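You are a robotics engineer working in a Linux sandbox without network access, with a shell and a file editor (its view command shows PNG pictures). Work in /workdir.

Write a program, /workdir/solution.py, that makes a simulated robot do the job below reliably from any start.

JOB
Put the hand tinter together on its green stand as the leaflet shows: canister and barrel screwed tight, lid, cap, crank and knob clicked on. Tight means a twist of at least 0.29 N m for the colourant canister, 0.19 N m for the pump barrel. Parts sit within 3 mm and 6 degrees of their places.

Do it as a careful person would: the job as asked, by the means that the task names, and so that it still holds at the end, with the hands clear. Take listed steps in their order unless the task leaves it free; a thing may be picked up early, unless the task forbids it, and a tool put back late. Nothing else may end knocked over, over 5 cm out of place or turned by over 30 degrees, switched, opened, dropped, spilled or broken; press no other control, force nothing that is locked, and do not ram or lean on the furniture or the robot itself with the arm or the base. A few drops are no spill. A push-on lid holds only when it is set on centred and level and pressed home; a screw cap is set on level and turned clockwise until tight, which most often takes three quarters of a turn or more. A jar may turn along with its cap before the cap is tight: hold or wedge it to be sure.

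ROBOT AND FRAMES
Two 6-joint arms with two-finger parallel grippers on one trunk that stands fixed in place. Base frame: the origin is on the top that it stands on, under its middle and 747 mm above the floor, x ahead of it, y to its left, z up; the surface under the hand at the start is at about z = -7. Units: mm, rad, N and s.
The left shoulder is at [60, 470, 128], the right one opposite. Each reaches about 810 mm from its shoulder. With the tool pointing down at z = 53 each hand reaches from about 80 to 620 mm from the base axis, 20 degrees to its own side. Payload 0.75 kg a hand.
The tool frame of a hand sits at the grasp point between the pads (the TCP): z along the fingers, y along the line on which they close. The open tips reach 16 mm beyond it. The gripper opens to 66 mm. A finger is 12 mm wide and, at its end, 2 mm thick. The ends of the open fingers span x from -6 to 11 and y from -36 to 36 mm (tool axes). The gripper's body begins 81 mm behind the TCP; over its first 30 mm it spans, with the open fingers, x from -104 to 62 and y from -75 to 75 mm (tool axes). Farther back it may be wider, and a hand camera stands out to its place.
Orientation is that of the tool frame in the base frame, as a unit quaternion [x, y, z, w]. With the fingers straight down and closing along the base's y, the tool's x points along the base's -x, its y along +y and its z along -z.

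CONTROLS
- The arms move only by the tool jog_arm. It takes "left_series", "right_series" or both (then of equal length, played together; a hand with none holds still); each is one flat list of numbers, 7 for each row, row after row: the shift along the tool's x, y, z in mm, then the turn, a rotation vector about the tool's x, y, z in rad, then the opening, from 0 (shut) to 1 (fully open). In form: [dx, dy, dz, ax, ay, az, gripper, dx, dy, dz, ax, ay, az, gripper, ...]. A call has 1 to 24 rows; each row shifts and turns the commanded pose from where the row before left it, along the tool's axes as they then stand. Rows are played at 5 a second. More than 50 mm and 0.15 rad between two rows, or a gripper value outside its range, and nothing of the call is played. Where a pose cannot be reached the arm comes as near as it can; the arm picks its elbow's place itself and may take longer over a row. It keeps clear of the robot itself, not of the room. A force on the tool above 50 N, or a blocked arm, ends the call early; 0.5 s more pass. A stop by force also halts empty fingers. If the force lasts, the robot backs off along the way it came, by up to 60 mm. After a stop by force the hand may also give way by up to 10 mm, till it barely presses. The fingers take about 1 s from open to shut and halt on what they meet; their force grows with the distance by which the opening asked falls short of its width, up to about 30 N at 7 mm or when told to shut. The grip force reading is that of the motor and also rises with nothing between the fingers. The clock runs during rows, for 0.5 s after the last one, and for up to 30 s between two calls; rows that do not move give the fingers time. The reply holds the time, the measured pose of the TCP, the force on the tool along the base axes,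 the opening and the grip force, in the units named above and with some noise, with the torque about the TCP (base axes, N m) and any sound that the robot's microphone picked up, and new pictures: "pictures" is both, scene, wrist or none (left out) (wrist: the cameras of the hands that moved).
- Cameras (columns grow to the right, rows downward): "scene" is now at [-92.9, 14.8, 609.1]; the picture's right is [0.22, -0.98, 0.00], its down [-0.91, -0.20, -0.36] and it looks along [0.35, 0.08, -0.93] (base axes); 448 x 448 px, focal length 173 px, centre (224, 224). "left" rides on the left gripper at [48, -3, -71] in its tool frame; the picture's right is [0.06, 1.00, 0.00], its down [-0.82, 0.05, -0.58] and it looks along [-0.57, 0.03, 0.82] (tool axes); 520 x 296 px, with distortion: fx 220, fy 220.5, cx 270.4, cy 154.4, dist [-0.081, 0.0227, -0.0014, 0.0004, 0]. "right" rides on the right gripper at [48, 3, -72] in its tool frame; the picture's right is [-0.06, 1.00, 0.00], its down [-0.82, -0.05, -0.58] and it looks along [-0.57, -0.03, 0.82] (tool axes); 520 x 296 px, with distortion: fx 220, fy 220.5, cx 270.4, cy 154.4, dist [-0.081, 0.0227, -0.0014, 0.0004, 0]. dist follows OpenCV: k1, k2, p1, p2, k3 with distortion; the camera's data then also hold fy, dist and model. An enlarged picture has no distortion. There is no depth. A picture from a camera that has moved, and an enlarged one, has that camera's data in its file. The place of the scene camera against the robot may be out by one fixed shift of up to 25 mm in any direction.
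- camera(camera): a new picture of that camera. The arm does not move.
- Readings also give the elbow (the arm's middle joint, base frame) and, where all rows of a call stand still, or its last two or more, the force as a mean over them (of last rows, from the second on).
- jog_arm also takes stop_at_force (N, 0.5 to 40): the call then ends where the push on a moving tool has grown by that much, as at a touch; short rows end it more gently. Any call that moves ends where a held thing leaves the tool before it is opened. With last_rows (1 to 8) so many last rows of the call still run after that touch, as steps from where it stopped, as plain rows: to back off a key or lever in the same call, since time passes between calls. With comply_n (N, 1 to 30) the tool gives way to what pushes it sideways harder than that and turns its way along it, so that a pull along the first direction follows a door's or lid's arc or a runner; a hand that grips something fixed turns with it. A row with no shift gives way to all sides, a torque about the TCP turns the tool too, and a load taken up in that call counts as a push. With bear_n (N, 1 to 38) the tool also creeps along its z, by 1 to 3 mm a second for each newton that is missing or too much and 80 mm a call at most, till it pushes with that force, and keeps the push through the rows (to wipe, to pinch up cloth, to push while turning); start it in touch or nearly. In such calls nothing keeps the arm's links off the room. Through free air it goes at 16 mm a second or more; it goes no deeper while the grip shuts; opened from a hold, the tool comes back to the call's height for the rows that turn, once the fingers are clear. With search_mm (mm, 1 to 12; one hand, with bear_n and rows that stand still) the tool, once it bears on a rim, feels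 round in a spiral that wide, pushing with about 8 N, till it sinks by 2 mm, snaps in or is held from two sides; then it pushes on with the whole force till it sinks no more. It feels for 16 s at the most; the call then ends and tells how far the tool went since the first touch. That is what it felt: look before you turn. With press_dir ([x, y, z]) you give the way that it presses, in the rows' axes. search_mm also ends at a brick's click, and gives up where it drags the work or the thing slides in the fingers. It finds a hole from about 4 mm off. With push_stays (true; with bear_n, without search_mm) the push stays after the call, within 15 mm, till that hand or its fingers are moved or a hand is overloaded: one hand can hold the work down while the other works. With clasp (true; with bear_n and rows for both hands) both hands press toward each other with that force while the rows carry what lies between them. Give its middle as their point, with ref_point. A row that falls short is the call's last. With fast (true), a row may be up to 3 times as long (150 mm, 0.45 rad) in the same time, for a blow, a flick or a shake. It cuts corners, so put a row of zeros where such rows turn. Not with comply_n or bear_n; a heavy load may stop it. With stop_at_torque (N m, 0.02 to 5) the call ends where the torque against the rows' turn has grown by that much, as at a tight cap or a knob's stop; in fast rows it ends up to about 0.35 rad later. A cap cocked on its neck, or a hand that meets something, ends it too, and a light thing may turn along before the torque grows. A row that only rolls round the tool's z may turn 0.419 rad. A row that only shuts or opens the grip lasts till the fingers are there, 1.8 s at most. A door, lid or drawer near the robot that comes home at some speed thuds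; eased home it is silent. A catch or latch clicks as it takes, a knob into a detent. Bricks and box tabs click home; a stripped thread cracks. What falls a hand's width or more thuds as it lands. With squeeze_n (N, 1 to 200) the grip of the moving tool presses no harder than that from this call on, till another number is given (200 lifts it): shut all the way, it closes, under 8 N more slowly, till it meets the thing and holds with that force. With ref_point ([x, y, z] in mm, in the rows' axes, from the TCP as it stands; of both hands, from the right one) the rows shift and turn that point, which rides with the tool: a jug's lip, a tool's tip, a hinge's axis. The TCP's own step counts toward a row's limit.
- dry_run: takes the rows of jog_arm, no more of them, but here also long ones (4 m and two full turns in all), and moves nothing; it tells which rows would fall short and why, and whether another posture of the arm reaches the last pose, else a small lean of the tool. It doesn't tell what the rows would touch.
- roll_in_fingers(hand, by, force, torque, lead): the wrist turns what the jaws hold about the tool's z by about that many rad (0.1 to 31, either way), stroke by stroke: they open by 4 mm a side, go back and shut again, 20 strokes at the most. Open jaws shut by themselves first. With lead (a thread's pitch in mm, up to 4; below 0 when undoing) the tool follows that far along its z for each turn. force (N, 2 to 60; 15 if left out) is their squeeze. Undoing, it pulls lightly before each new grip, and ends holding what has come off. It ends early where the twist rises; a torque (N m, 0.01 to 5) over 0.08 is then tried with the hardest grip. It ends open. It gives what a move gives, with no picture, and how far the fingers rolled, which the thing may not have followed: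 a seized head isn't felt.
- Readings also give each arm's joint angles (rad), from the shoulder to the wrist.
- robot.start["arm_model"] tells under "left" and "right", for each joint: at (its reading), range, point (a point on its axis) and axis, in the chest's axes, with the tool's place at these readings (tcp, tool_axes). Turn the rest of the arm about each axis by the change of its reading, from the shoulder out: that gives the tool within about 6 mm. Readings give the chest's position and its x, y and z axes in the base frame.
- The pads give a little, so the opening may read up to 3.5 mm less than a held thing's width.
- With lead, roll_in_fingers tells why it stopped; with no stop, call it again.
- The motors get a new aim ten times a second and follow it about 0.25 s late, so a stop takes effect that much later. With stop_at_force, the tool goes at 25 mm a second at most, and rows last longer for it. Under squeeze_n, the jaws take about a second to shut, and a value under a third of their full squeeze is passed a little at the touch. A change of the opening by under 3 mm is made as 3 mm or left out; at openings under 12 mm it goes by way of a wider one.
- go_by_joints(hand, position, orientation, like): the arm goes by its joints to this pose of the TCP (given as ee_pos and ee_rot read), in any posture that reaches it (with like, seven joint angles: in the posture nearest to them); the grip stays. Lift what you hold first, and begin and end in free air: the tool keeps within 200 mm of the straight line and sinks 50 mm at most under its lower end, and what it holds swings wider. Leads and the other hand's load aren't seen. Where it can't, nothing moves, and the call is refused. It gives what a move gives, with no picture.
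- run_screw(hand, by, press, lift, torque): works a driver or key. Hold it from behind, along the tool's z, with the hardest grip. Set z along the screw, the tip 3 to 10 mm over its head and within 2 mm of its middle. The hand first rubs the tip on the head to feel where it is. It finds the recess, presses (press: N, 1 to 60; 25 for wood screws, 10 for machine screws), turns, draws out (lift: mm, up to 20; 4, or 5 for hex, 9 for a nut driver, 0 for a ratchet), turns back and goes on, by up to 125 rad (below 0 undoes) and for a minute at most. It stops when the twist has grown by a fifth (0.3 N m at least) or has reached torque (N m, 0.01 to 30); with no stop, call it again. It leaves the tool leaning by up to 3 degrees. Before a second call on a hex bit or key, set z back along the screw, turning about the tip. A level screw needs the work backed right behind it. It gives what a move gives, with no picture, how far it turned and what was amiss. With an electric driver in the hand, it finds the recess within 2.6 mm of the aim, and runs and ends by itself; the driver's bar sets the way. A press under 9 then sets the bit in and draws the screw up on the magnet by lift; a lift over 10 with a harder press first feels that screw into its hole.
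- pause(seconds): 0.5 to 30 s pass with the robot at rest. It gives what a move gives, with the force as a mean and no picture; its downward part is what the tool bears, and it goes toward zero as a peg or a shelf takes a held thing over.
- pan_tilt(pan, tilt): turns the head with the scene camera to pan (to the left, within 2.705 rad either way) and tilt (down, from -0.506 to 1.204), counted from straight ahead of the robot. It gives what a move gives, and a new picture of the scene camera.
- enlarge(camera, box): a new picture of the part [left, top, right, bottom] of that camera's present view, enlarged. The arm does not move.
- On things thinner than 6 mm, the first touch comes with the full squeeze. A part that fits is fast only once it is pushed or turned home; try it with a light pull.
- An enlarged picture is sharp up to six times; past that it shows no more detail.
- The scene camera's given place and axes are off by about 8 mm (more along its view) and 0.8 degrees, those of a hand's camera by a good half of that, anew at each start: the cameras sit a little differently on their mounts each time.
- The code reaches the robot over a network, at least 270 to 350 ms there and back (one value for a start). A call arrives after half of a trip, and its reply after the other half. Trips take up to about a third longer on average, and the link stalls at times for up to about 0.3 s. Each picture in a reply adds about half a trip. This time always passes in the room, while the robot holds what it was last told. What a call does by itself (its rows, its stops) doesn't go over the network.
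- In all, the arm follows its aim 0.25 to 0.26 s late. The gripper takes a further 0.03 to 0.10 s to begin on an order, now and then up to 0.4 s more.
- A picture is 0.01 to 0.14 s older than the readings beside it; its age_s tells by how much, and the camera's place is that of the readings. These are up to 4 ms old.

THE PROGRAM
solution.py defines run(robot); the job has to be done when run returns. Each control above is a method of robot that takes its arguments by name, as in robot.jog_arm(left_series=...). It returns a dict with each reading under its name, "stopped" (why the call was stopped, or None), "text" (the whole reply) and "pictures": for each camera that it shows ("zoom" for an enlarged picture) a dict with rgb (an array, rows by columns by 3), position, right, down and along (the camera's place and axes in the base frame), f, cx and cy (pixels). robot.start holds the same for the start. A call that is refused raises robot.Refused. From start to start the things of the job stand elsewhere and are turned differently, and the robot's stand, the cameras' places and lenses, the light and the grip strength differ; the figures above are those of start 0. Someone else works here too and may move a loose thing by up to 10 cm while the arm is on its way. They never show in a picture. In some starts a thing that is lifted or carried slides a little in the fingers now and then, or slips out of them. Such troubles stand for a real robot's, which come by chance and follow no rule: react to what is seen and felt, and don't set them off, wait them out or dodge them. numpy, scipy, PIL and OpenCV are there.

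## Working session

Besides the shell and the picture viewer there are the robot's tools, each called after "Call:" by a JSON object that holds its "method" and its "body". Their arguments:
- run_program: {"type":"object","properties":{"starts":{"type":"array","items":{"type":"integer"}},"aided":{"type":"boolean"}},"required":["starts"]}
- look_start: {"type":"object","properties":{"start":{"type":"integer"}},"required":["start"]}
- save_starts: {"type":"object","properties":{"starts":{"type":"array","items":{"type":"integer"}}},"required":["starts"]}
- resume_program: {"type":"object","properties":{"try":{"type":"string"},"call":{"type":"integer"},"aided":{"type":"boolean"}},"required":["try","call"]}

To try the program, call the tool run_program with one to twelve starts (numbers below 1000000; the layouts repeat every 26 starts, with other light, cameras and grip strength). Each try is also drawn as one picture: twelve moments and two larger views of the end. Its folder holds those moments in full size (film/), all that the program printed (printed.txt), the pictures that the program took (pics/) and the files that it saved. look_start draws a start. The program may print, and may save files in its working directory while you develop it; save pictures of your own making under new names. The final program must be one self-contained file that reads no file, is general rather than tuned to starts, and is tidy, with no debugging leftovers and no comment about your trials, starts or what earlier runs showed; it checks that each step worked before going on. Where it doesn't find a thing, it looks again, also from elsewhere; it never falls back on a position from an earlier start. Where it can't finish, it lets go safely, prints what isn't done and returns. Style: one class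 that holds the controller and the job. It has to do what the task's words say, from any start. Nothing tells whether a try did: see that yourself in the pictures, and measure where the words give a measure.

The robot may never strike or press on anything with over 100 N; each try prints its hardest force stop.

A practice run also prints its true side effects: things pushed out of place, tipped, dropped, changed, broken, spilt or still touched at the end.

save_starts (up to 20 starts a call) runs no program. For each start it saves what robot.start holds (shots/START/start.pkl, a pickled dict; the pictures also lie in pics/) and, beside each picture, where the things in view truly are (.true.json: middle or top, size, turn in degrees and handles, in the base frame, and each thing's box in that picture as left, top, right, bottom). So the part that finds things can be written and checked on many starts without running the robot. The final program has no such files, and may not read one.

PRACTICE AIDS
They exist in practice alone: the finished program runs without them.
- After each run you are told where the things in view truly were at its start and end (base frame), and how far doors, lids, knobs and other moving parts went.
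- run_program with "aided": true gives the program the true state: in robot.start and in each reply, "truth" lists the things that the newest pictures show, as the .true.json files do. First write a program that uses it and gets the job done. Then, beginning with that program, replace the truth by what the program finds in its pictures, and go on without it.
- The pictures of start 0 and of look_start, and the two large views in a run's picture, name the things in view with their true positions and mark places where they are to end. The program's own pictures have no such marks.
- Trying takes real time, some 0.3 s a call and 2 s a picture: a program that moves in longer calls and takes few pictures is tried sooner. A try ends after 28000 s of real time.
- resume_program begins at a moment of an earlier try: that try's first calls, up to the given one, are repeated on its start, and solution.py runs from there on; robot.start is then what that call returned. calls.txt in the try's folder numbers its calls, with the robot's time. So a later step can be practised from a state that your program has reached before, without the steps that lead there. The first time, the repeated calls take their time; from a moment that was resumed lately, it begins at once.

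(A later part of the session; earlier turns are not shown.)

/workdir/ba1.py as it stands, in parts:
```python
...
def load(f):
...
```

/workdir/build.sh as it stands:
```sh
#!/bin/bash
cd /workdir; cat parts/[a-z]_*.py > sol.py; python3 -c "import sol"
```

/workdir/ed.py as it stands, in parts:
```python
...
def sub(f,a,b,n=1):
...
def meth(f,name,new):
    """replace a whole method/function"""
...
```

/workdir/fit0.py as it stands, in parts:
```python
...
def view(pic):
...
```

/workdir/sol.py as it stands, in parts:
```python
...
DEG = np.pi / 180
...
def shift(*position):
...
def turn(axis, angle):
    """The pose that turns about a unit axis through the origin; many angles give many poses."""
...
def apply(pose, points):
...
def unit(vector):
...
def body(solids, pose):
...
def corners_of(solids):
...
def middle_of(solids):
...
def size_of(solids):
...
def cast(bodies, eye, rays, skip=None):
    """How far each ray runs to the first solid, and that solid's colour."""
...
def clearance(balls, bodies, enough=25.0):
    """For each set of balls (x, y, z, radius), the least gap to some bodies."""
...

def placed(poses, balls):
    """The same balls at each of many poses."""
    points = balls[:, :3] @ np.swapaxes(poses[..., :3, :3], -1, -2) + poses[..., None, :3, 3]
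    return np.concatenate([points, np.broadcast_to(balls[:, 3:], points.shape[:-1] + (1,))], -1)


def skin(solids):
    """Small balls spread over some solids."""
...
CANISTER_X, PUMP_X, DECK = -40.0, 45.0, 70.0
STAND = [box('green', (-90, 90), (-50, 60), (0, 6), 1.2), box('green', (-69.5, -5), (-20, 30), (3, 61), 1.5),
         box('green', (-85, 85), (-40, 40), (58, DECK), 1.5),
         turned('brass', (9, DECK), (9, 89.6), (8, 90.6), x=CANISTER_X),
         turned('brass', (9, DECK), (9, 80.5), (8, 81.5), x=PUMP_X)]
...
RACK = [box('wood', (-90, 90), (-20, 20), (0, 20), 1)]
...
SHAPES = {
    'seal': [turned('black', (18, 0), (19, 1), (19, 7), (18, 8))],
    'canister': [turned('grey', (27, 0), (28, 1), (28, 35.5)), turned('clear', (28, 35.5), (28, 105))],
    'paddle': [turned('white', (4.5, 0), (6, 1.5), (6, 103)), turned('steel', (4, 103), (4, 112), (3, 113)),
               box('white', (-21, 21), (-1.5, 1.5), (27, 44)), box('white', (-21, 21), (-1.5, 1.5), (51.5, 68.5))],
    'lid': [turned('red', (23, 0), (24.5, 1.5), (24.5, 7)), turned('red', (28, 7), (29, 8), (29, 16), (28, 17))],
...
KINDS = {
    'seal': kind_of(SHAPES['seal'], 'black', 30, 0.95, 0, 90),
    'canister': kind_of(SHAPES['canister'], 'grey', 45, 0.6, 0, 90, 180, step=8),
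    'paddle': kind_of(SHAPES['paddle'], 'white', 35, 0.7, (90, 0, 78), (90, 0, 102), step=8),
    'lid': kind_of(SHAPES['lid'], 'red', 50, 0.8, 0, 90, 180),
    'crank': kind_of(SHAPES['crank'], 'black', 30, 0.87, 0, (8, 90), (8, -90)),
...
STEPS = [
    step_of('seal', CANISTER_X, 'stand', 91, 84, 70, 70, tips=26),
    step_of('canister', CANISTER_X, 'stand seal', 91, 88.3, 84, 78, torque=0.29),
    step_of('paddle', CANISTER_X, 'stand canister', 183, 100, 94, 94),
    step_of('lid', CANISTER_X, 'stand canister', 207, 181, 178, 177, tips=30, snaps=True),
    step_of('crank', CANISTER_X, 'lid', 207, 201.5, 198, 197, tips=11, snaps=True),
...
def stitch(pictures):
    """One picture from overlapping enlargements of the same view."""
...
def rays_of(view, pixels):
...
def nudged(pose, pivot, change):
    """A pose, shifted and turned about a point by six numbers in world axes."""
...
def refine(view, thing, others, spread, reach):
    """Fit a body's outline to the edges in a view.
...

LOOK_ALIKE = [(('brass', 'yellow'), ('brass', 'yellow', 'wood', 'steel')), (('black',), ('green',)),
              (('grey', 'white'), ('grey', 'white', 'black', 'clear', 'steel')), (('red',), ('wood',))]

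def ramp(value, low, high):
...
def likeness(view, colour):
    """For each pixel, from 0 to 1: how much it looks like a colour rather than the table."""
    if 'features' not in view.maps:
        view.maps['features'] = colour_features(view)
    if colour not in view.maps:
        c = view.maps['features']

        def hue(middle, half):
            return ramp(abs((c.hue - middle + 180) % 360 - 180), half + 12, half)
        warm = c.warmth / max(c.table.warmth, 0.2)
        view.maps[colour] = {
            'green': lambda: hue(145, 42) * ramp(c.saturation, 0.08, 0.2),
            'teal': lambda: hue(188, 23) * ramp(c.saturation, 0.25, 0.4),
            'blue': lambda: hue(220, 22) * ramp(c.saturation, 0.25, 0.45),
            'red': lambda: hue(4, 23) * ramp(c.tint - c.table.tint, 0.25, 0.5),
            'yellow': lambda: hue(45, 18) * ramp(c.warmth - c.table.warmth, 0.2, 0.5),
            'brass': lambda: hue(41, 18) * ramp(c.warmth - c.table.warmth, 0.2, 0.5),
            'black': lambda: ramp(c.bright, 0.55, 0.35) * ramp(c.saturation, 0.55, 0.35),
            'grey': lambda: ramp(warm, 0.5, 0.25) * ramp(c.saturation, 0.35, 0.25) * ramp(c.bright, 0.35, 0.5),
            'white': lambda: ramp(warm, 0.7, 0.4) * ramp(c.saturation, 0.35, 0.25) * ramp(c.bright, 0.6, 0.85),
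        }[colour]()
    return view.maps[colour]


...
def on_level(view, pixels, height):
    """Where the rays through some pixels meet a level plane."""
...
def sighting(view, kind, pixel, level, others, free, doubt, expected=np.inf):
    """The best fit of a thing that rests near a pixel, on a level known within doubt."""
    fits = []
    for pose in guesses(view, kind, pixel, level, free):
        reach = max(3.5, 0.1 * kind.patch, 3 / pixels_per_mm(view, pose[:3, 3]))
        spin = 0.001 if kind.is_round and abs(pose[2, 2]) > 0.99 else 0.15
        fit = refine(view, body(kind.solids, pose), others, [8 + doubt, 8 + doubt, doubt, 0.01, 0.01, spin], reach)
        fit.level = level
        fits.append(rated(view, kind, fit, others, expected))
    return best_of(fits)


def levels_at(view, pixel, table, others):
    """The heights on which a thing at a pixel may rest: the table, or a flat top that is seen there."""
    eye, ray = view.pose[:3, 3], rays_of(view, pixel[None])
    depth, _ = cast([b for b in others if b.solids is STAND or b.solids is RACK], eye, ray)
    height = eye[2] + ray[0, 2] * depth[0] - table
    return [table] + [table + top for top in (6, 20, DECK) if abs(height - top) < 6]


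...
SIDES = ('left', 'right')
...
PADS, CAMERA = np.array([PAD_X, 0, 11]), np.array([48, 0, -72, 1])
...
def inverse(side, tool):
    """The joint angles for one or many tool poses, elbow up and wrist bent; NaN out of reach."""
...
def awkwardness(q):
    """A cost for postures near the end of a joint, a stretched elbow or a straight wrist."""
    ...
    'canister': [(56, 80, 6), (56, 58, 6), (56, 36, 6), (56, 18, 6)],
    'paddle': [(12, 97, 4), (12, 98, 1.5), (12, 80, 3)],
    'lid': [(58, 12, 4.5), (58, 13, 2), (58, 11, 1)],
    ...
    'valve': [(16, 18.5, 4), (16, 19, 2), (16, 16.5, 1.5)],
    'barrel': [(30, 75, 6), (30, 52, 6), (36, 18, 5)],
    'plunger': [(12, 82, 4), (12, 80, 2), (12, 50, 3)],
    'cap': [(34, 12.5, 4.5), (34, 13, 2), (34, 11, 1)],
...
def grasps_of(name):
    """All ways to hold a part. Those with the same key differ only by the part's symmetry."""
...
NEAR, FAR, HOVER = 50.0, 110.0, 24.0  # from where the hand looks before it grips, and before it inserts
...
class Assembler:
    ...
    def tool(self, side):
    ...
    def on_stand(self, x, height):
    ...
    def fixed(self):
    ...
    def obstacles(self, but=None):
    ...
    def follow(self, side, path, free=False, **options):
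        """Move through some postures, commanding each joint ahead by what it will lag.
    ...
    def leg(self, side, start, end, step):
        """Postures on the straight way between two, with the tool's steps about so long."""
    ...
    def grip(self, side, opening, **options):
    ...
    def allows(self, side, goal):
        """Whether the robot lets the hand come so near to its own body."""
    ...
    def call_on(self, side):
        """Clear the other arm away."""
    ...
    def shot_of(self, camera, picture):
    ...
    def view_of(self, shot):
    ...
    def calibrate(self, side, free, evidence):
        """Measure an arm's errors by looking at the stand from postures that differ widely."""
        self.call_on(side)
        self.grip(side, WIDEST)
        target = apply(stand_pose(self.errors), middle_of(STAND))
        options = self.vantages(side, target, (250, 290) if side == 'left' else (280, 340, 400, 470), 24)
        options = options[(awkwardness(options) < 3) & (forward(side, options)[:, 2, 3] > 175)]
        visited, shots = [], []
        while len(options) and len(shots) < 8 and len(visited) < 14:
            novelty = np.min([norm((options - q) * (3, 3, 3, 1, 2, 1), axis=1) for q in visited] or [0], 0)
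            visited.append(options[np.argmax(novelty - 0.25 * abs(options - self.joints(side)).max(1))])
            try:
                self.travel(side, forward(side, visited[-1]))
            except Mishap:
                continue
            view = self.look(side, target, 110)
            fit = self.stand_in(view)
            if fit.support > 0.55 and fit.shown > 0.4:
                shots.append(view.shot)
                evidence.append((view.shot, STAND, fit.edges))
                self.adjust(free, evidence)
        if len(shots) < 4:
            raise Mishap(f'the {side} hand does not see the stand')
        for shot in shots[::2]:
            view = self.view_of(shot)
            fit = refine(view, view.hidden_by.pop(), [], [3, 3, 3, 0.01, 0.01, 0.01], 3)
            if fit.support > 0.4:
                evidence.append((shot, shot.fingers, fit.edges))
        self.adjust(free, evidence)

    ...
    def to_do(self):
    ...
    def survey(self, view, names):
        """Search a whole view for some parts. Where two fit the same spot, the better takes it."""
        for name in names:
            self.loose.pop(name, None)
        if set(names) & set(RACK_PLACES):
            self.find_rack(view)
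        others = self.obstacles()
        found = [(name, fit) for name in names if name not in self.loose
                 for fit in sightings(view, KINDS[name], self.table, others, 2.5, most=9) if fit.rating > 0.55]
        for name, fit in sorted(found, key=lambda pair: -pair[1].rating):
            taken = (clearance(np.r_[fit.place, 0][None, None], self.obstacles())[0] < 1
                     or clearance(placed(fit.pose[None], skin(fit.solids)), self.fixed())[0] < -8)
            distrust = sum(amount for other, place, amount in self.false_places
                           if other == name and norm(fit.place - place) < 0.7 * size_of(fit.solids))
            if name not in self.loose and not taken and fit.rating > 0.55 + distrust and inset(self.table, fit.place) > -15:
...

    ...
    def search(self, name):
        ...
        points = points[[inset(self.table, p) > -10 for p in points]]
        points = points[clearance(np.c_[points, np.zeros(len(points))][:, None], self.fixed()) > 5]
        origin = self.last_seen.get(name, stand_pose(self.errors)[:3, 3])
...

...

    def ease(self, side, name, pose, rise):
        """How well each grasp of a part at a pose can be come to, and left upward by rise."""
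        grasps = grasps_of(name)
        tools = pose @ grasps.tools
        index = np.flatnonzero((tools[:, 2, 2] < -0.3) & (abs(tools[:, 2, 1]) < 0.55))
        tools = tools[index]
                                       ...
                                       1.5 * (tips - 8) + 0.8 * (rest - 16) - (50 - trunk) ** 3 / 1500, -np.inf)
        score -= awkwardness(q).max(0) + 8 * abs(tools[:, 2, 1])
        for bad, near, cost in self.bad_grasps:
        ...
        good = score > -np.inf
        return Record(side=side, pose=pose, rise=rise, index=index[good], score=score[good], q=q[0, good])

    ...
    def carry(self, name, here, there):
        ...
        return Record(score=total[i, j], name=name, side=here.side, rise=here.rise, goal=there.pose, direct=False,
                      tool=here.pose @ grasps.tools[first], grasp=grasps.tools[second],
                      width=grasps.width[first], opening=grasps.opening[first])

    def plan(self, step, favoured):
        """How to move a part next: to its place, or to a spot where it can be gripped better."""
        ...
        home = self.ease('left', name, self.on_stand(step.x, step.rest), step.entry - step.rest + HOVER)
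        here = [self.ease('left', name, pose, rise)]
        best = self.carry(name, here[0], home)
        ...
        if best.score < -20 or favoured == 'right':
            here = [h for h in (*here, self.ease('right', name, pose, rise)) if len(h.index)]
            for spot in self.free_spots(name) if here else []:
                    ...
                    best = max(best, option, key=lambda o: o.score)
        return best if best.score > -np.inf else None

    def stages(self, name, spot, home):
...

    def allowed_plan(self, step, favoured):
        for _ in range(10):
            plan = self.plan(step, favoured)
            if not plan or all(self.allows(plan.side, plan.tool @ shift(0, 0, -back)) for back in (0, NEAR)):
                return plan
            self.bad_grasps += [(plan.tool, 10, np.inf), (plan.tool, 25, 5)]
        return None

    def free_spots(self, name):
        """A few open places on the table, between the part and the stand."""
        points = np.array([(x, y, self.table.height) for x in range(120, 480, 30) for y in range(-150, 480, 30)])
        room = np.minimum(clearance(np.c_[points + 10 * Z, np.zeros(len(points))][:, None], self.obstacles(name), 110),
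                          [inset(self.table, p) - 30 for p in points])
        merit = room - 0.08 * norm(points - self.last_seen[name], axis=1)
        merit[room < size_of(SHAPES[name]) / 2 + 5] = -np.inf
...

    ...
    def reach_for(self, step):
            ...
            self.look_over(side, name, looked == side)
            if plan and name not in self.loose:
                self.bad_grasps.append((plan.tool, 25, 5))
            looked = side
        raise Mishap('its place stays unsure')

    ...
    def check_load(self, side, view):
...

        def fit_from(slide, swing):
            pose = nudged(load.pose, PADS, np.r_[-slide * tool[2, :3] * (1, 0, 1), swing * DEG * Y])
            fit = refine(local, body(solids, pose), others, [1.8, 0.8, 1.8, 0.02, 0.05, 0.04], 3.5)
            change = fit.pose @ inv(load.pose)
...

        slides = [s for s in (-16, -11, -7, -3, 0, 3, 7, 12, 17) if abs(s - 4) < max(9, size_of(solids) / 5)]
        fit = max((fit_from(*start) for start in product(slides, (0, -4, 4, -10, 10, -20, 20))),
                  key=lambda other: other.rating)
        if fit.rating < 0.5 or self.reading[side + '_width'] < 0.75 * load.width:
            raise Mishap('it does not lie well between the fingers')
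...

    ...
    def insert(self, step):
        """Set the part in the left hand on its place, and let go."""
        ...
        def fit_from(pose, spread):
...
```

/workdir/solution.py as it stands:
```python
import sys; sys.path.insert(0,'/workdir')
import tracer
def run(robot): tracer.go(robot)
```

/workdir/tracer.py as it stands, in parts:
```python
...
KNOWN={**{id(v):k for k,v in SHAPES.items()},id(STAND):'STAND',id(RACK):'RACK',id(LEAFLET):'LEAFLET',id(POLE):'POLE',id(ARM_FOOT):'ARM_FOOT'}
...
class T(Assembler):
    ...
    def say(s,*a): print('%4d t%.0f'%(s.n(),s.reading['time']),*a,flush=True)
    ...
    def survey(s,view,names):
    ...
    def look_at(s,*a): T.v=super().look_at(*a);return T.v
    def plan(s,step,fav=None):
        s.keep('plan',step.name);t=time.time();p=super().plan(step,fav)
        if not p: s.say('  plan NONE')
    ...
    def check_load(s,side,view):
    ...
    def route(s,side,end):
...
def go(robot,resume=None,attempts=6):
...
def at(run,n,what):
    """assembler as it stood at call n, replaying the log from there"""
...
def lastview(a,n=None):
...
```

```bash
cd /workdir && cat ed.py && cat > /tmp/e.py <<'E'
from ed import *
sub('d',"""('brass', 'yellow', 'wood', 'steel')), (('black',), ('green',)),
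              (('grey', 'white'), ('grey', 'white', 'black', 'clear', 'steel')), (('red',), ('wood',))]""",
"""('brass', 'yellow', 'wood', 'steel')), (('red',), ('wood',)),
              (('grey', 'white'), ('grey', 'white', 'black', 'clear', 'steel'))]
LEDGES = [STAND[0], STAND[2], RACK[0], SHAPES['lid'][1]]  # flat tops on which a part may come to lie""")
sub('d',"""ramp(c.saturation, 0.55, 0.35),""","""ramp(c.saturation, 0.55, 0.35) * (1 - likeness(view, 'green')),""")
sub('d','''    """The heights on which a thing at a pixel may rest: the table, or a flat top that is seen there."""
    eye, ray = view.pose[:3, 3], rays_of(view, pixel[None])
    depth, _ = cast([b for b in others if b.solids is STAND or b.solids is RACK], eye, ray)
    height = eye[2] + ray[0, 2] * depth[0] - table
    return [table] + [table + top for top in (6, 20, DECK) if abs(height - top) < 6]
''','''    """The heights on which a thing at a pixel may rest: the table, or a ledge that it would be over."""
    levels = [table]
    for ledge in (body([s], b.pose) for b in others for s in b.solids if any(s is top for top in LEDGES)):
        height = apply(ledge.pose, corners_of(ledge.solids))[:, 2].max()
        if gap_to([ledge], on_level(view, pixel, height + 8)[0] - 8 * Z) < 5:
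            levels.append(height)
    return levels
''')
sub('a','''def placed(poses, balls):''','''def gap_to(bodies, points, enough=25.0):
    """How far one or many points are from some bodies."""
    return clearance(np.insert(points, 3, 0, -1)[..., None, :], bodies, enough)


def placed(poses, balls):''')
sub('g','clearance(np.r_[fit.place, 0][None, None], self.obstacles())[0] < 1','gap_to(self.obstacles(), fit.place) < 1')
sub('g','clearance(np.c_[points, np.zeros(len(points))][:, None], self.fixed()) > 5','gap_to(self.fixed(), points) > 5')
sub('h','''clearance(np.c_[points + 10 * Z, np.zeros(len(points))][:, None], self.obstacles(name), 110),
                          [inset''','''gap_to(self.obstacles(name), points + 10 * Z, 110), [inset''')
# off-centre grasps
sub('h','''    def ease(self, side, name, pose, rise):
        """How well each grasp of a part at a pose can be come to, and left upward by rise."""
        grasps = grasps_of(name)
        tools = pose @ grasps.tools
''','''    def ease(self, side, name, pose, rise, aside=0.0):
        """How well each grasp of a part at a pose can be come to, and left upward by rise.

        The open fingers stand aside by a share of their play.
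        """
        grasps = grasps_of(name)
        tools = pose @ grasps.tools
        tools[:, :, 3] += tools[:, :, 1] * (aside * (grasps.opening - grasps.width) / 2)[:, None]
''')
sub('h','''        return Record(side=side, pose=pose, rise=rise, index=index[good], score=score[good], q=q[0, good])''',
'''        return Record(side=side, pose=pose, rise=rise, index=index[good], tools=tools[good], score=score[good], q=q[0, good])''')
sub('h','''awkwardness(q).max(0) + 8 * abs(tools[:, 2, 1])''','''awkwardness(q).max(0) + 8 * abs(tools[:, 2, 1]) + 6 * abs(aside)''')
sub('h','''tool=here.pose @ grasps.tools[first], grasp=grasps.tools[second],
                      width''','''tool=here.tools[i], grasp=grasps.tools[second], width''')
sub('h','def plan(self, step, favoured):','def plan(self, step, favoured, aside):')
sub('h',"here = [self.ease('left', name, pose, rise)]","here = [self.ease('left', name, pose, rise, aside)]")
sub('h',"self.ease('right', name, pose, rise))","self.ease('right', name, pose, rise, aside))")
sub('h','''        return best if best.score > -np.inf else None
''','''        return best
''')
meth('h','allowed_plan','''    def allowed_plan(self, step, favoured):
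        """The best plan that the robot allows, if any. In a tight spot one finger may have to hug the part."""
        for _ in range(10):
            plans = [self.plan(step, favoured, 0.0)]
            if plans[0].score < -30:
                plans += [self.plan(step, favoured, aside) for aside in (-0.8, 0.8)]
            plan = max(plans, key=lambda other: other.score)
            if plan.score == -np.inf:
                break
            if all(self.allows(plan.side, plan.tool @ shift(0, 0, -back)) for back in (0, NEAR)):
                return plan
            self.bad_grasps += [(plan.tool, 10, np.inf), (plan.tool, 25, 5)]
        return None
''')
sub('e',"'barrel': [(30, 75, 6), (30, 52, 6), (36, 18, 5)],","'barrel': [(30, 75, 6), (30, 52, 6), (36, 18, 5), (30, 80, 3), (30, 52, 3)],")
sub('h','''                self.call_on(side)
                if self.hands[side].opening != plan.opening:''','''                self.bad_grasps.append((plan.tool, 30, 8))
                self.call_on(side)
                if self.hands[side].opening != plan.opening:''')
sub('h','''            if plan and name not in self.loose:
                self.bad_grasps.append((plan.tool, 25, 5))
''','''            if plan and name in self.loose:
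                self.bad_grasps.pop()
''')
# spin in the fingers
sub('h','''        def fit_from(slide, swing):
            pose = nudged(load.pose, PADS, np.r_[-slide * tool[2, :3] * (1, 0, 1), swing * DEG * Y])
            fit = refine(''','''        def fit_from(pose):
            fit = refine(''')
sub('h','''        fit = max((fit_from(*start) for start in product(slides, (0, -4, 4, -10, 10, -20, 20))),
                  key=lambda other: other.rating)
''','''        starts = [nudged(load.pose, PADS, np.r_[-slide * tool[2, :3] * (1, 0, 1), swing * DEG * Y])
                  for slide, swing in product(slides, (0, -4, 4, -10, 10, -20, 20))]
        fit = max(map(fit_from, starts), key=lambda other: other.rating)
        if not kind.is_round:
            fit = max(fit, *map(fit_from, fit.pose @ turn(Z, np.arange(-20, 21, 4) * DEG)), key=lambda other: other.rating)
''')
E
./py /tmp/e.py; ./build.sh; sed -i 's/def plan(s,step,fav=None):/def plan(s,step,fav=None,aside=0.):/; s/p=super().plan(step,fav)/p=super().plan(step,fav,aside)/; s/if not p: s.say(.  plan NONE.)/if p.score==-np.inf: s.say("  plan NONE",aside or "")/; s/s.say(.  plan.,p.side,/s.say("  plan",aside or "",p.side,/' tracer.py
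cat > /tmp/x.py <<'E'
from tracer import *
import json
a,_=at('053_start23',408,'plan')
for s in (0,-.8,.8):
    p=a.plan(STEPS[6],None,s)
    if p.score>-1e9: print(p.tool[:3],p.width)
a,_=at('053_start18',339,'check_load');v=lastview(a,339);a.check_load('left',v)
# seal on the deck
def pic(n):
    j=json.load(open('runs/052_start15/pics/%03d_zoom.json'%n));j['rgb']=cv2.imread('runs/052_start15/pics/%03d_zoom.png'%n)[...,::-1].copy();return j
S=pickle.load(open('runs/053_start15/states.pkl','rb'));n=[x for x in S if x[1]=='step'][0][0]
a,_=at('053_start15',n,'step')
v=a.view_of(a.shot_of('scene',stitch([pic(n) for n in range(114,120)])));a.survey(v,a.to_do());print(a.loose['seal'].place,a.loose['seal'].pose[2,2]);print(a.plan(STEPS[0]).score)
E
./py /tmp/x.py
```

```text
import glob
def sub(f,a,b,n=1):
    f=glob.glob('/workdir/parts/%s_*.py'%f)[0] if len(f)==1 else f
    s=open(f).read();assert s.count(a)==1 or (n==0 and a in s),(f,a,s.count(a));open(f,'w').write(s.replace(a,b))
def meth(f,name,new):
    """replace a whole method/function"""
    import re
    f=glob.glob('/workdir/parts/%s_*.py'%f)[0] if len(f)==1 else f
    s=open(f).read();m=re.search(r'^( *)def %s\(.*\n(?:(?:\1 +.*)?\n)*'%name,s,re.M);assert m,name
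    tail=m.group(0)[len(m.group(0).rstrip('\n')):];open(f,'w').write(s[:m.start()]+(new.strip('\n')+tail if new else '')+s[m.end():])
 408 t741   plan  left direct -39.7 6.4s
[[  0.2   0.9   0.5 302.6]
 [  0.9   0.   -0.4 -71.1]
 [ -0.3   0.5  -0.8  16.6]] 30
 408 t741   plan -0.8 left via [390. 330.] z1.0 -42.0 6.1s
[[  0.1   1.    0.2 300.6]
 [  0.9   0.   -0.4 -43.1]
 [ -0.4   0.3  -0.9  15.2]] 30
 408 t741   plan 0.8 left direct -40.8 6.1s
[[  0.2   0.9   0.5 307.4]
 [  0.9   0.   -0.4 -71. ]
 [ -0.3   0.5  -0.8  19.4]] 30
 339 t659   load r0.79 sh0.74 [ 0.2  0.5 -1.2] [ 5.1 -0.3 -4.7]
  58 t166 survey scene {'seal': 0.95, 'canister': 1.07, 'paddle': 1.0, 'lid': 1.08, 'crank': 1.03, 'valve': 1.03, 'barrel': 0.93, 'plunger': 1.0, 'cap': 1.12, 'collar': 1.08, 'knob': 1.08}
[235.4 253.1  65.8] 0.9999996361403716
-14.284115965641352
```

```bash
cd /workdir; nproc; cat > t22.py <<'E'
# random drops: is there any grasp?
from tracer import *
rng=np.random.default_rng(int(sys.argv[2]));tot=0;bad=[];need=0
for d in sorted(glob.glob('runs/'+sys.argv[1])):
    run=d[5:];S=pickle.load(open(d+'/states.pkl','rb'));done=set()
    for n,what,args,_ in S:
        if what!='step' or args[0] in done or run=='051_start81': continue
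        name=args[0];done.add(name);a,_=at(run,n,'step');step=[s for s in STEPS if s.name==name][0]
        if name not in a.loose: continue
        p0=a.loose[name].place;p1=a.on_stand(step.x,0)[:3,3];sk=skin(SHAPES[name]);ob=[b for b in a.obstacles(name) if b.solids[0].colour!='slate']
        for k in range(4):
            rests=KINDS[name].rests;rest=rests[rng.integers(len(rests))] if rng.random()<.6 or size_of(SHAPES[name])>90 else rests[0]
            gap=lambda P:clearance(placed(P[None],sk),ob)[0]
            for _ in range(50):
                p=p0+(p1-p0)*rng.random()+rng.normal(0,30,3);P=shift(*p[:2]-apply(rest,middle_of(SHAPES[name]))[:2],a.table.height)@rest
                if gap(P)>-.7: break
            else: continue
            if abs(rest[2,2])<.1 and KINDS[name].is_round:
                w=unit(np.cross(Z,P[:3,2]))*rng.choice([-1,1])
                for _ in range(int(rng.exponential(70))):
                    if gap(shift(*w)@P)<-.7: break
                    P=shift(*w)@P
            ok=lambda s:any(len(a.ease(h,name,P,45,s).index) for h in SIDES)
            tot+=1
            if not ok(0):
                if ok(.8) or ok(-.8): need+=1
                else:
                    near=sorted((clearance(placed(P[None],sk),[b],80)[0].round(),KNOWN.get(id(b.solids),'heap')) for b in ob)[:2]
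                    bad.append(1);print(run,name,'z%.1f'%P[2,2],apply(P,middle_of(SHAPES[name]))[:2].round(),[(float(x),y) for x,y in near],flush=True)
print(tot,'aside',need,'bad',len(bad))
E
./py t22.py '053_start*' 0 > /tmp/a.txt & ./py t22.py '051_start*' 1 > /tmp/b.txt; wait; cat /tmp/a.txt /tmp/b.txt
```

```text
2
053_start14 paddle z0.0 [349.  44.] [(5.0, 'RACK'), (5.0, 'STAND')]
053_start14 valve z0.0 [ 322. -310.] [(-0.0, 'heap'), (80.0, 'ARM_FOOT')]
053_start14 valve z0.0 [ 334. -151.] [(0.0, 'RACK'), (52.0, 'plunger')]
053_start15 plunger z-0.1 [319.  26.] [(-0.0, 'RACK'), (31.0, 'STAND')]
053_start18 seal z0.0 [277. 447.] [(-0.0, 'canister'), (80.0, 'ARM_FOOT')]
053_start18 paddle z0.0 [336.  36.] [(2.0, 'RACK'), (32.0, 'lid')]
053_start18 lid z0.0 [259. 178.] [(-1.0, 'STAND'), (47.0, 'canister')]
053_start20 paddle z0.0 [341.  46.] [(1.0, 'STAND'), (9.0, 'collar')]
053_start20 paddle z0.0 [309.  17.] [(1.0, 'RACK'), (11.0, 'STAND')]
053_start20 plunger z-0.1 [263.  40.] [(-0.0, 'STAND'), (35.0, 'collar')]
053_start20 plunger z-0.1 [316.  15.] [(-1.0, 'RACK'), (22.0, 'STAND')]
053_start23 lid z0.0 [241. 245.] [(-0.0, 'STAND'), (29.0, 'canister')]
053_start25 seal z0.0 [217. 325.] [(0.0, 'STAND'), (11.0, 'canister')]
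053_start25 paddle z0.0 [330. 196.] [(5.0, 'crank'), (9.0, 'STAND')]
053_start25 lid z0.0 [142. 217.] [(-1.0, 'STAND'), (36.0, 'canister')]
053_start25 plunger z-0.1 [298.   7.] [(-0.0, 'RACK'), (73.0, 'cap')]
284 aside 6 bad 16
051_start79 paddle z0.0 [262.  19.] [(0.0, 'STAND'), (4.0, 'RACK')]
051_start79 lid z0.0 [243. 225.] [(-1.0, 'STAND'), (8.0, 'knob')]
051_start79 valve z0.0 [249. -49.] [(-1.0, 'RACK'), (36.0, 'plunger')]
051_start80 lid z0.0 [167. 226.] [(-1.0, 'STAND'), (32.0, 'canister')]
051_start83 canister z0.0 [167. 248.] [(-0.0, 'STAND'), (34.0, 'seal')]
051_start83 paddle z0.0 [243.  64.] [(-0.0, 'STAND'), (20.0, 'lid')]
051_start84 seal z0.0 [389. 303.] [(-1.0, 'canister'), (21.0, 'STAND')]
051_start84 paddle z0.0 [270. 130.] [(2.0, 'RACK'), (5.0, 'STAND')]
051_start85 seal z0.0 [239. 323.] [(-0.0, 'STAND'), (80.0, 'ARM_FOOT')]
051_start86 paddle z0.0 [312.  24.] [(0.0, 'crank'), (1.0, 'STAND')]
051_start86 paddle z0.0 [295.   5.] [(2.0, 'STAND'), (3.0, 'RACK')]
051_start86 paddle z0.0 [409.  -7.] [(1.0, 'LEAFLET'), (3.0, 'knob')]
051_start86 collar z0.0 [236.  18.] [(2.0, 'STAND'), (56.0, 'barrel')]
051_start87 seal z0.0 [285. 255.] [(-1.0, 'STAND'), (79.0, 'crank')]
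051_start87 paddle z0.0 [351.  56.] [(1.0, 'RACK'), (6.0, 'STAND')]
051_start88 paddle z0.0 [204. 157.] [(4.0, 'STAND'), (44.0, 'cap')]
051_start88 plunger z-0.1 [ 344. -137.] [(-0.0, 'RACK'), (78.0, 'knob')]
051_start89 seal z0.0 [283. 242.] [(-1.0, 'STAND'), (70.0, 'cap')]
051_start89 paddle z0.0 [383.  36.] [(1.0, 'valve'), (5.0, 'RACK')]
051_start89 plunger z-0.1 [326. -44.] [(-1.0, 'RACK'), (35.0, 'STAND')]
476 aside 16 bad 20
```

```bash
cd /workdir && cat > /tmp/e.py <<'E'
from ed import *
sub('e',"(12, 98, 1.5), (12, 80, 3)],","(12, 98, 1.5), (12, 80, 3), (12, 13, 3)],")
sub('e',"(12, 80, 2), (12, 50, 3)],","(12, 80, 2), (12, 50, 3), (23, 7, 3)],")
E
./py /tmp/e.py; ./build.sh; sed -i 's/if rng.random()<.6 or/if rng.random()<(.05 if name in("seal","lid") else .6) or/' t22.py; ./py t22.py '053_start*' 0 > /tmp/a.txt & ./py t22.py '051_start*' 1 > /tmp/b.txt; wait; cat /tmp/a.txt /tmp/b.txt; cat runs/04[4-9]*/trace.txt runs/05*/trace.txt runs/052*/printed.txt | grep -E "^[a-z]+: it slipped" | sort | uniq -c; ls -d runs/04[4-9]* runs/05* | wc -l
```

```text
053_start16 valve z0.0 [384. -33.] [(-0.0, 'RACK'), (18.0, 'plunger')]
053_start16 collar z0.0 [64. 27.] [(-0.0, 'POLE'), (21.0, 'knob')]
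053_start16 collar z0.0 [157. 159.] [(-0.0, 'STAND'), (60.0, 'valve')]
053_start18 paddle z0.0 [243.  87.] [(1.0, 'RACK'), (2.0, 'STAND')]
053_start18 collar z0.0 [136. 181.] [(-0.0, 'STAND'), (60.0, 'barrel')]
053_start20 paddle z0.0 [309.  26.] [(2.0, 'STAND'), (5.0, 'RACK')]
283 aside 4 bad 6
051_start104 paddle z0.0 [346. 110.] [(2.0, 'knob'), (3.0, 'RACK')]
051_start104 collar z0.0 [478.  88.] [(-1.0, 'LEAFLET'), (80.0, 'ARM_FOOT')]
051_start104 collar z0.0 [317. 175.] [(-0.0, 'knob'), (15.0, 'STAND')]
051_start79 canister z0.0 [120. 162.] [(-0.0, 'STAND'), (38.0, 'seal')]
051_start79 collar z0.0 [126.  80.] [(-1.0, 'STAND'), (58.0, 'barrel')]
051_start83 valve z0.0 [129.  77.] [(-1.0, 'STAND'), (80.0, 'ARM_FOOT')]
051_start84 paddle z0.0 [338. 135.] [(2.0, 'knob'), (3.0, 'STAND')]
051_start87 paddle z0.0 [178. 143.] [(-0.0, 'STAND'), (79.0, 'canister')]
474 aside 10 bad 8
      1 barrel: it slipped out of the fingers
      3 canister: it slipped out of the fingers
      2 collar: it slipped out of the fingers
      4 crank: it slipped out of the fingers
      1 plunger: it slipped out of the fingers
      9 seal: it slipped out of the fingers
      2 valve: it slipped out of the fingers
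87
```

```bash
cd /workdir && cat > stress.py <<'E'
import sys; sys.path.insert(0,'/workdir')
import tracer
from tracer import *
def run(robot):
    rng=np.random.default_rng(int(robot.start['pictures']['scene']['rgb'].sum()));done=set();plain=T.travel
    pad=[t['centre'] for t in robot.start.get('truth',[]) if 'paddle' in t['name']]
    if KEYED and pad and norm(np.subtract(pad[0][:2],(359,66)))<3:
        on,fp=T.on_stand,T.fit_part
        def fit_part(s,step):
            if step.name=='valve': raise KeyboardInterrupt
            if step.name=='crank': T.on_stand=lambda s,x,h:on(s,x,h)@turn(Z,1.0)
            fp(s,step)
        T.fit_part=fit_part;sol.STEPS[:]=sol.STEPS[:5]
        return tracer.go(robot,attempts=2)
    def travel(s,side,goal):
        load=s.hands[side].load
        if load and load.name not in done:
            done.add(load.name)
            if rng.random()<(.6 if load.name in('paddle','plunger') else .35):
                c=s.route(side,inverse(side,goal));path=np.vstack([s.leg(side,a,b,24)[1:] for a,b in zip(c,c[1:])])
                s.follow(side,path[:rng.integers(len(path))+1]);s.say('DROP',load.name,(s.tool(side)@load.pose)[:3,3])
                s.grip(side,load.opening);s.grip(side,0)
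        plain(s,side,goal)
    T.travel=travel
    tracer.go(robot)
KEYED=True
E
./py smoke.py 053_start25 x && cp stress.py solution.py
```

```text
seal 56 -> 95 mishap it slipped out of the fingers | seal 98 -> 142 done | canister 142 -> 221 done | paddle 221 -> 278 done | lid 278 -> 333 done | crank 333 -> 384 done | valve 384 -> 427 done | barrel 427 -> 598 done | plunger 598 -> 652 done | cap 652 -> 714 done | collar 714 -> 765 done | knob 765 -> 818 done | 
```

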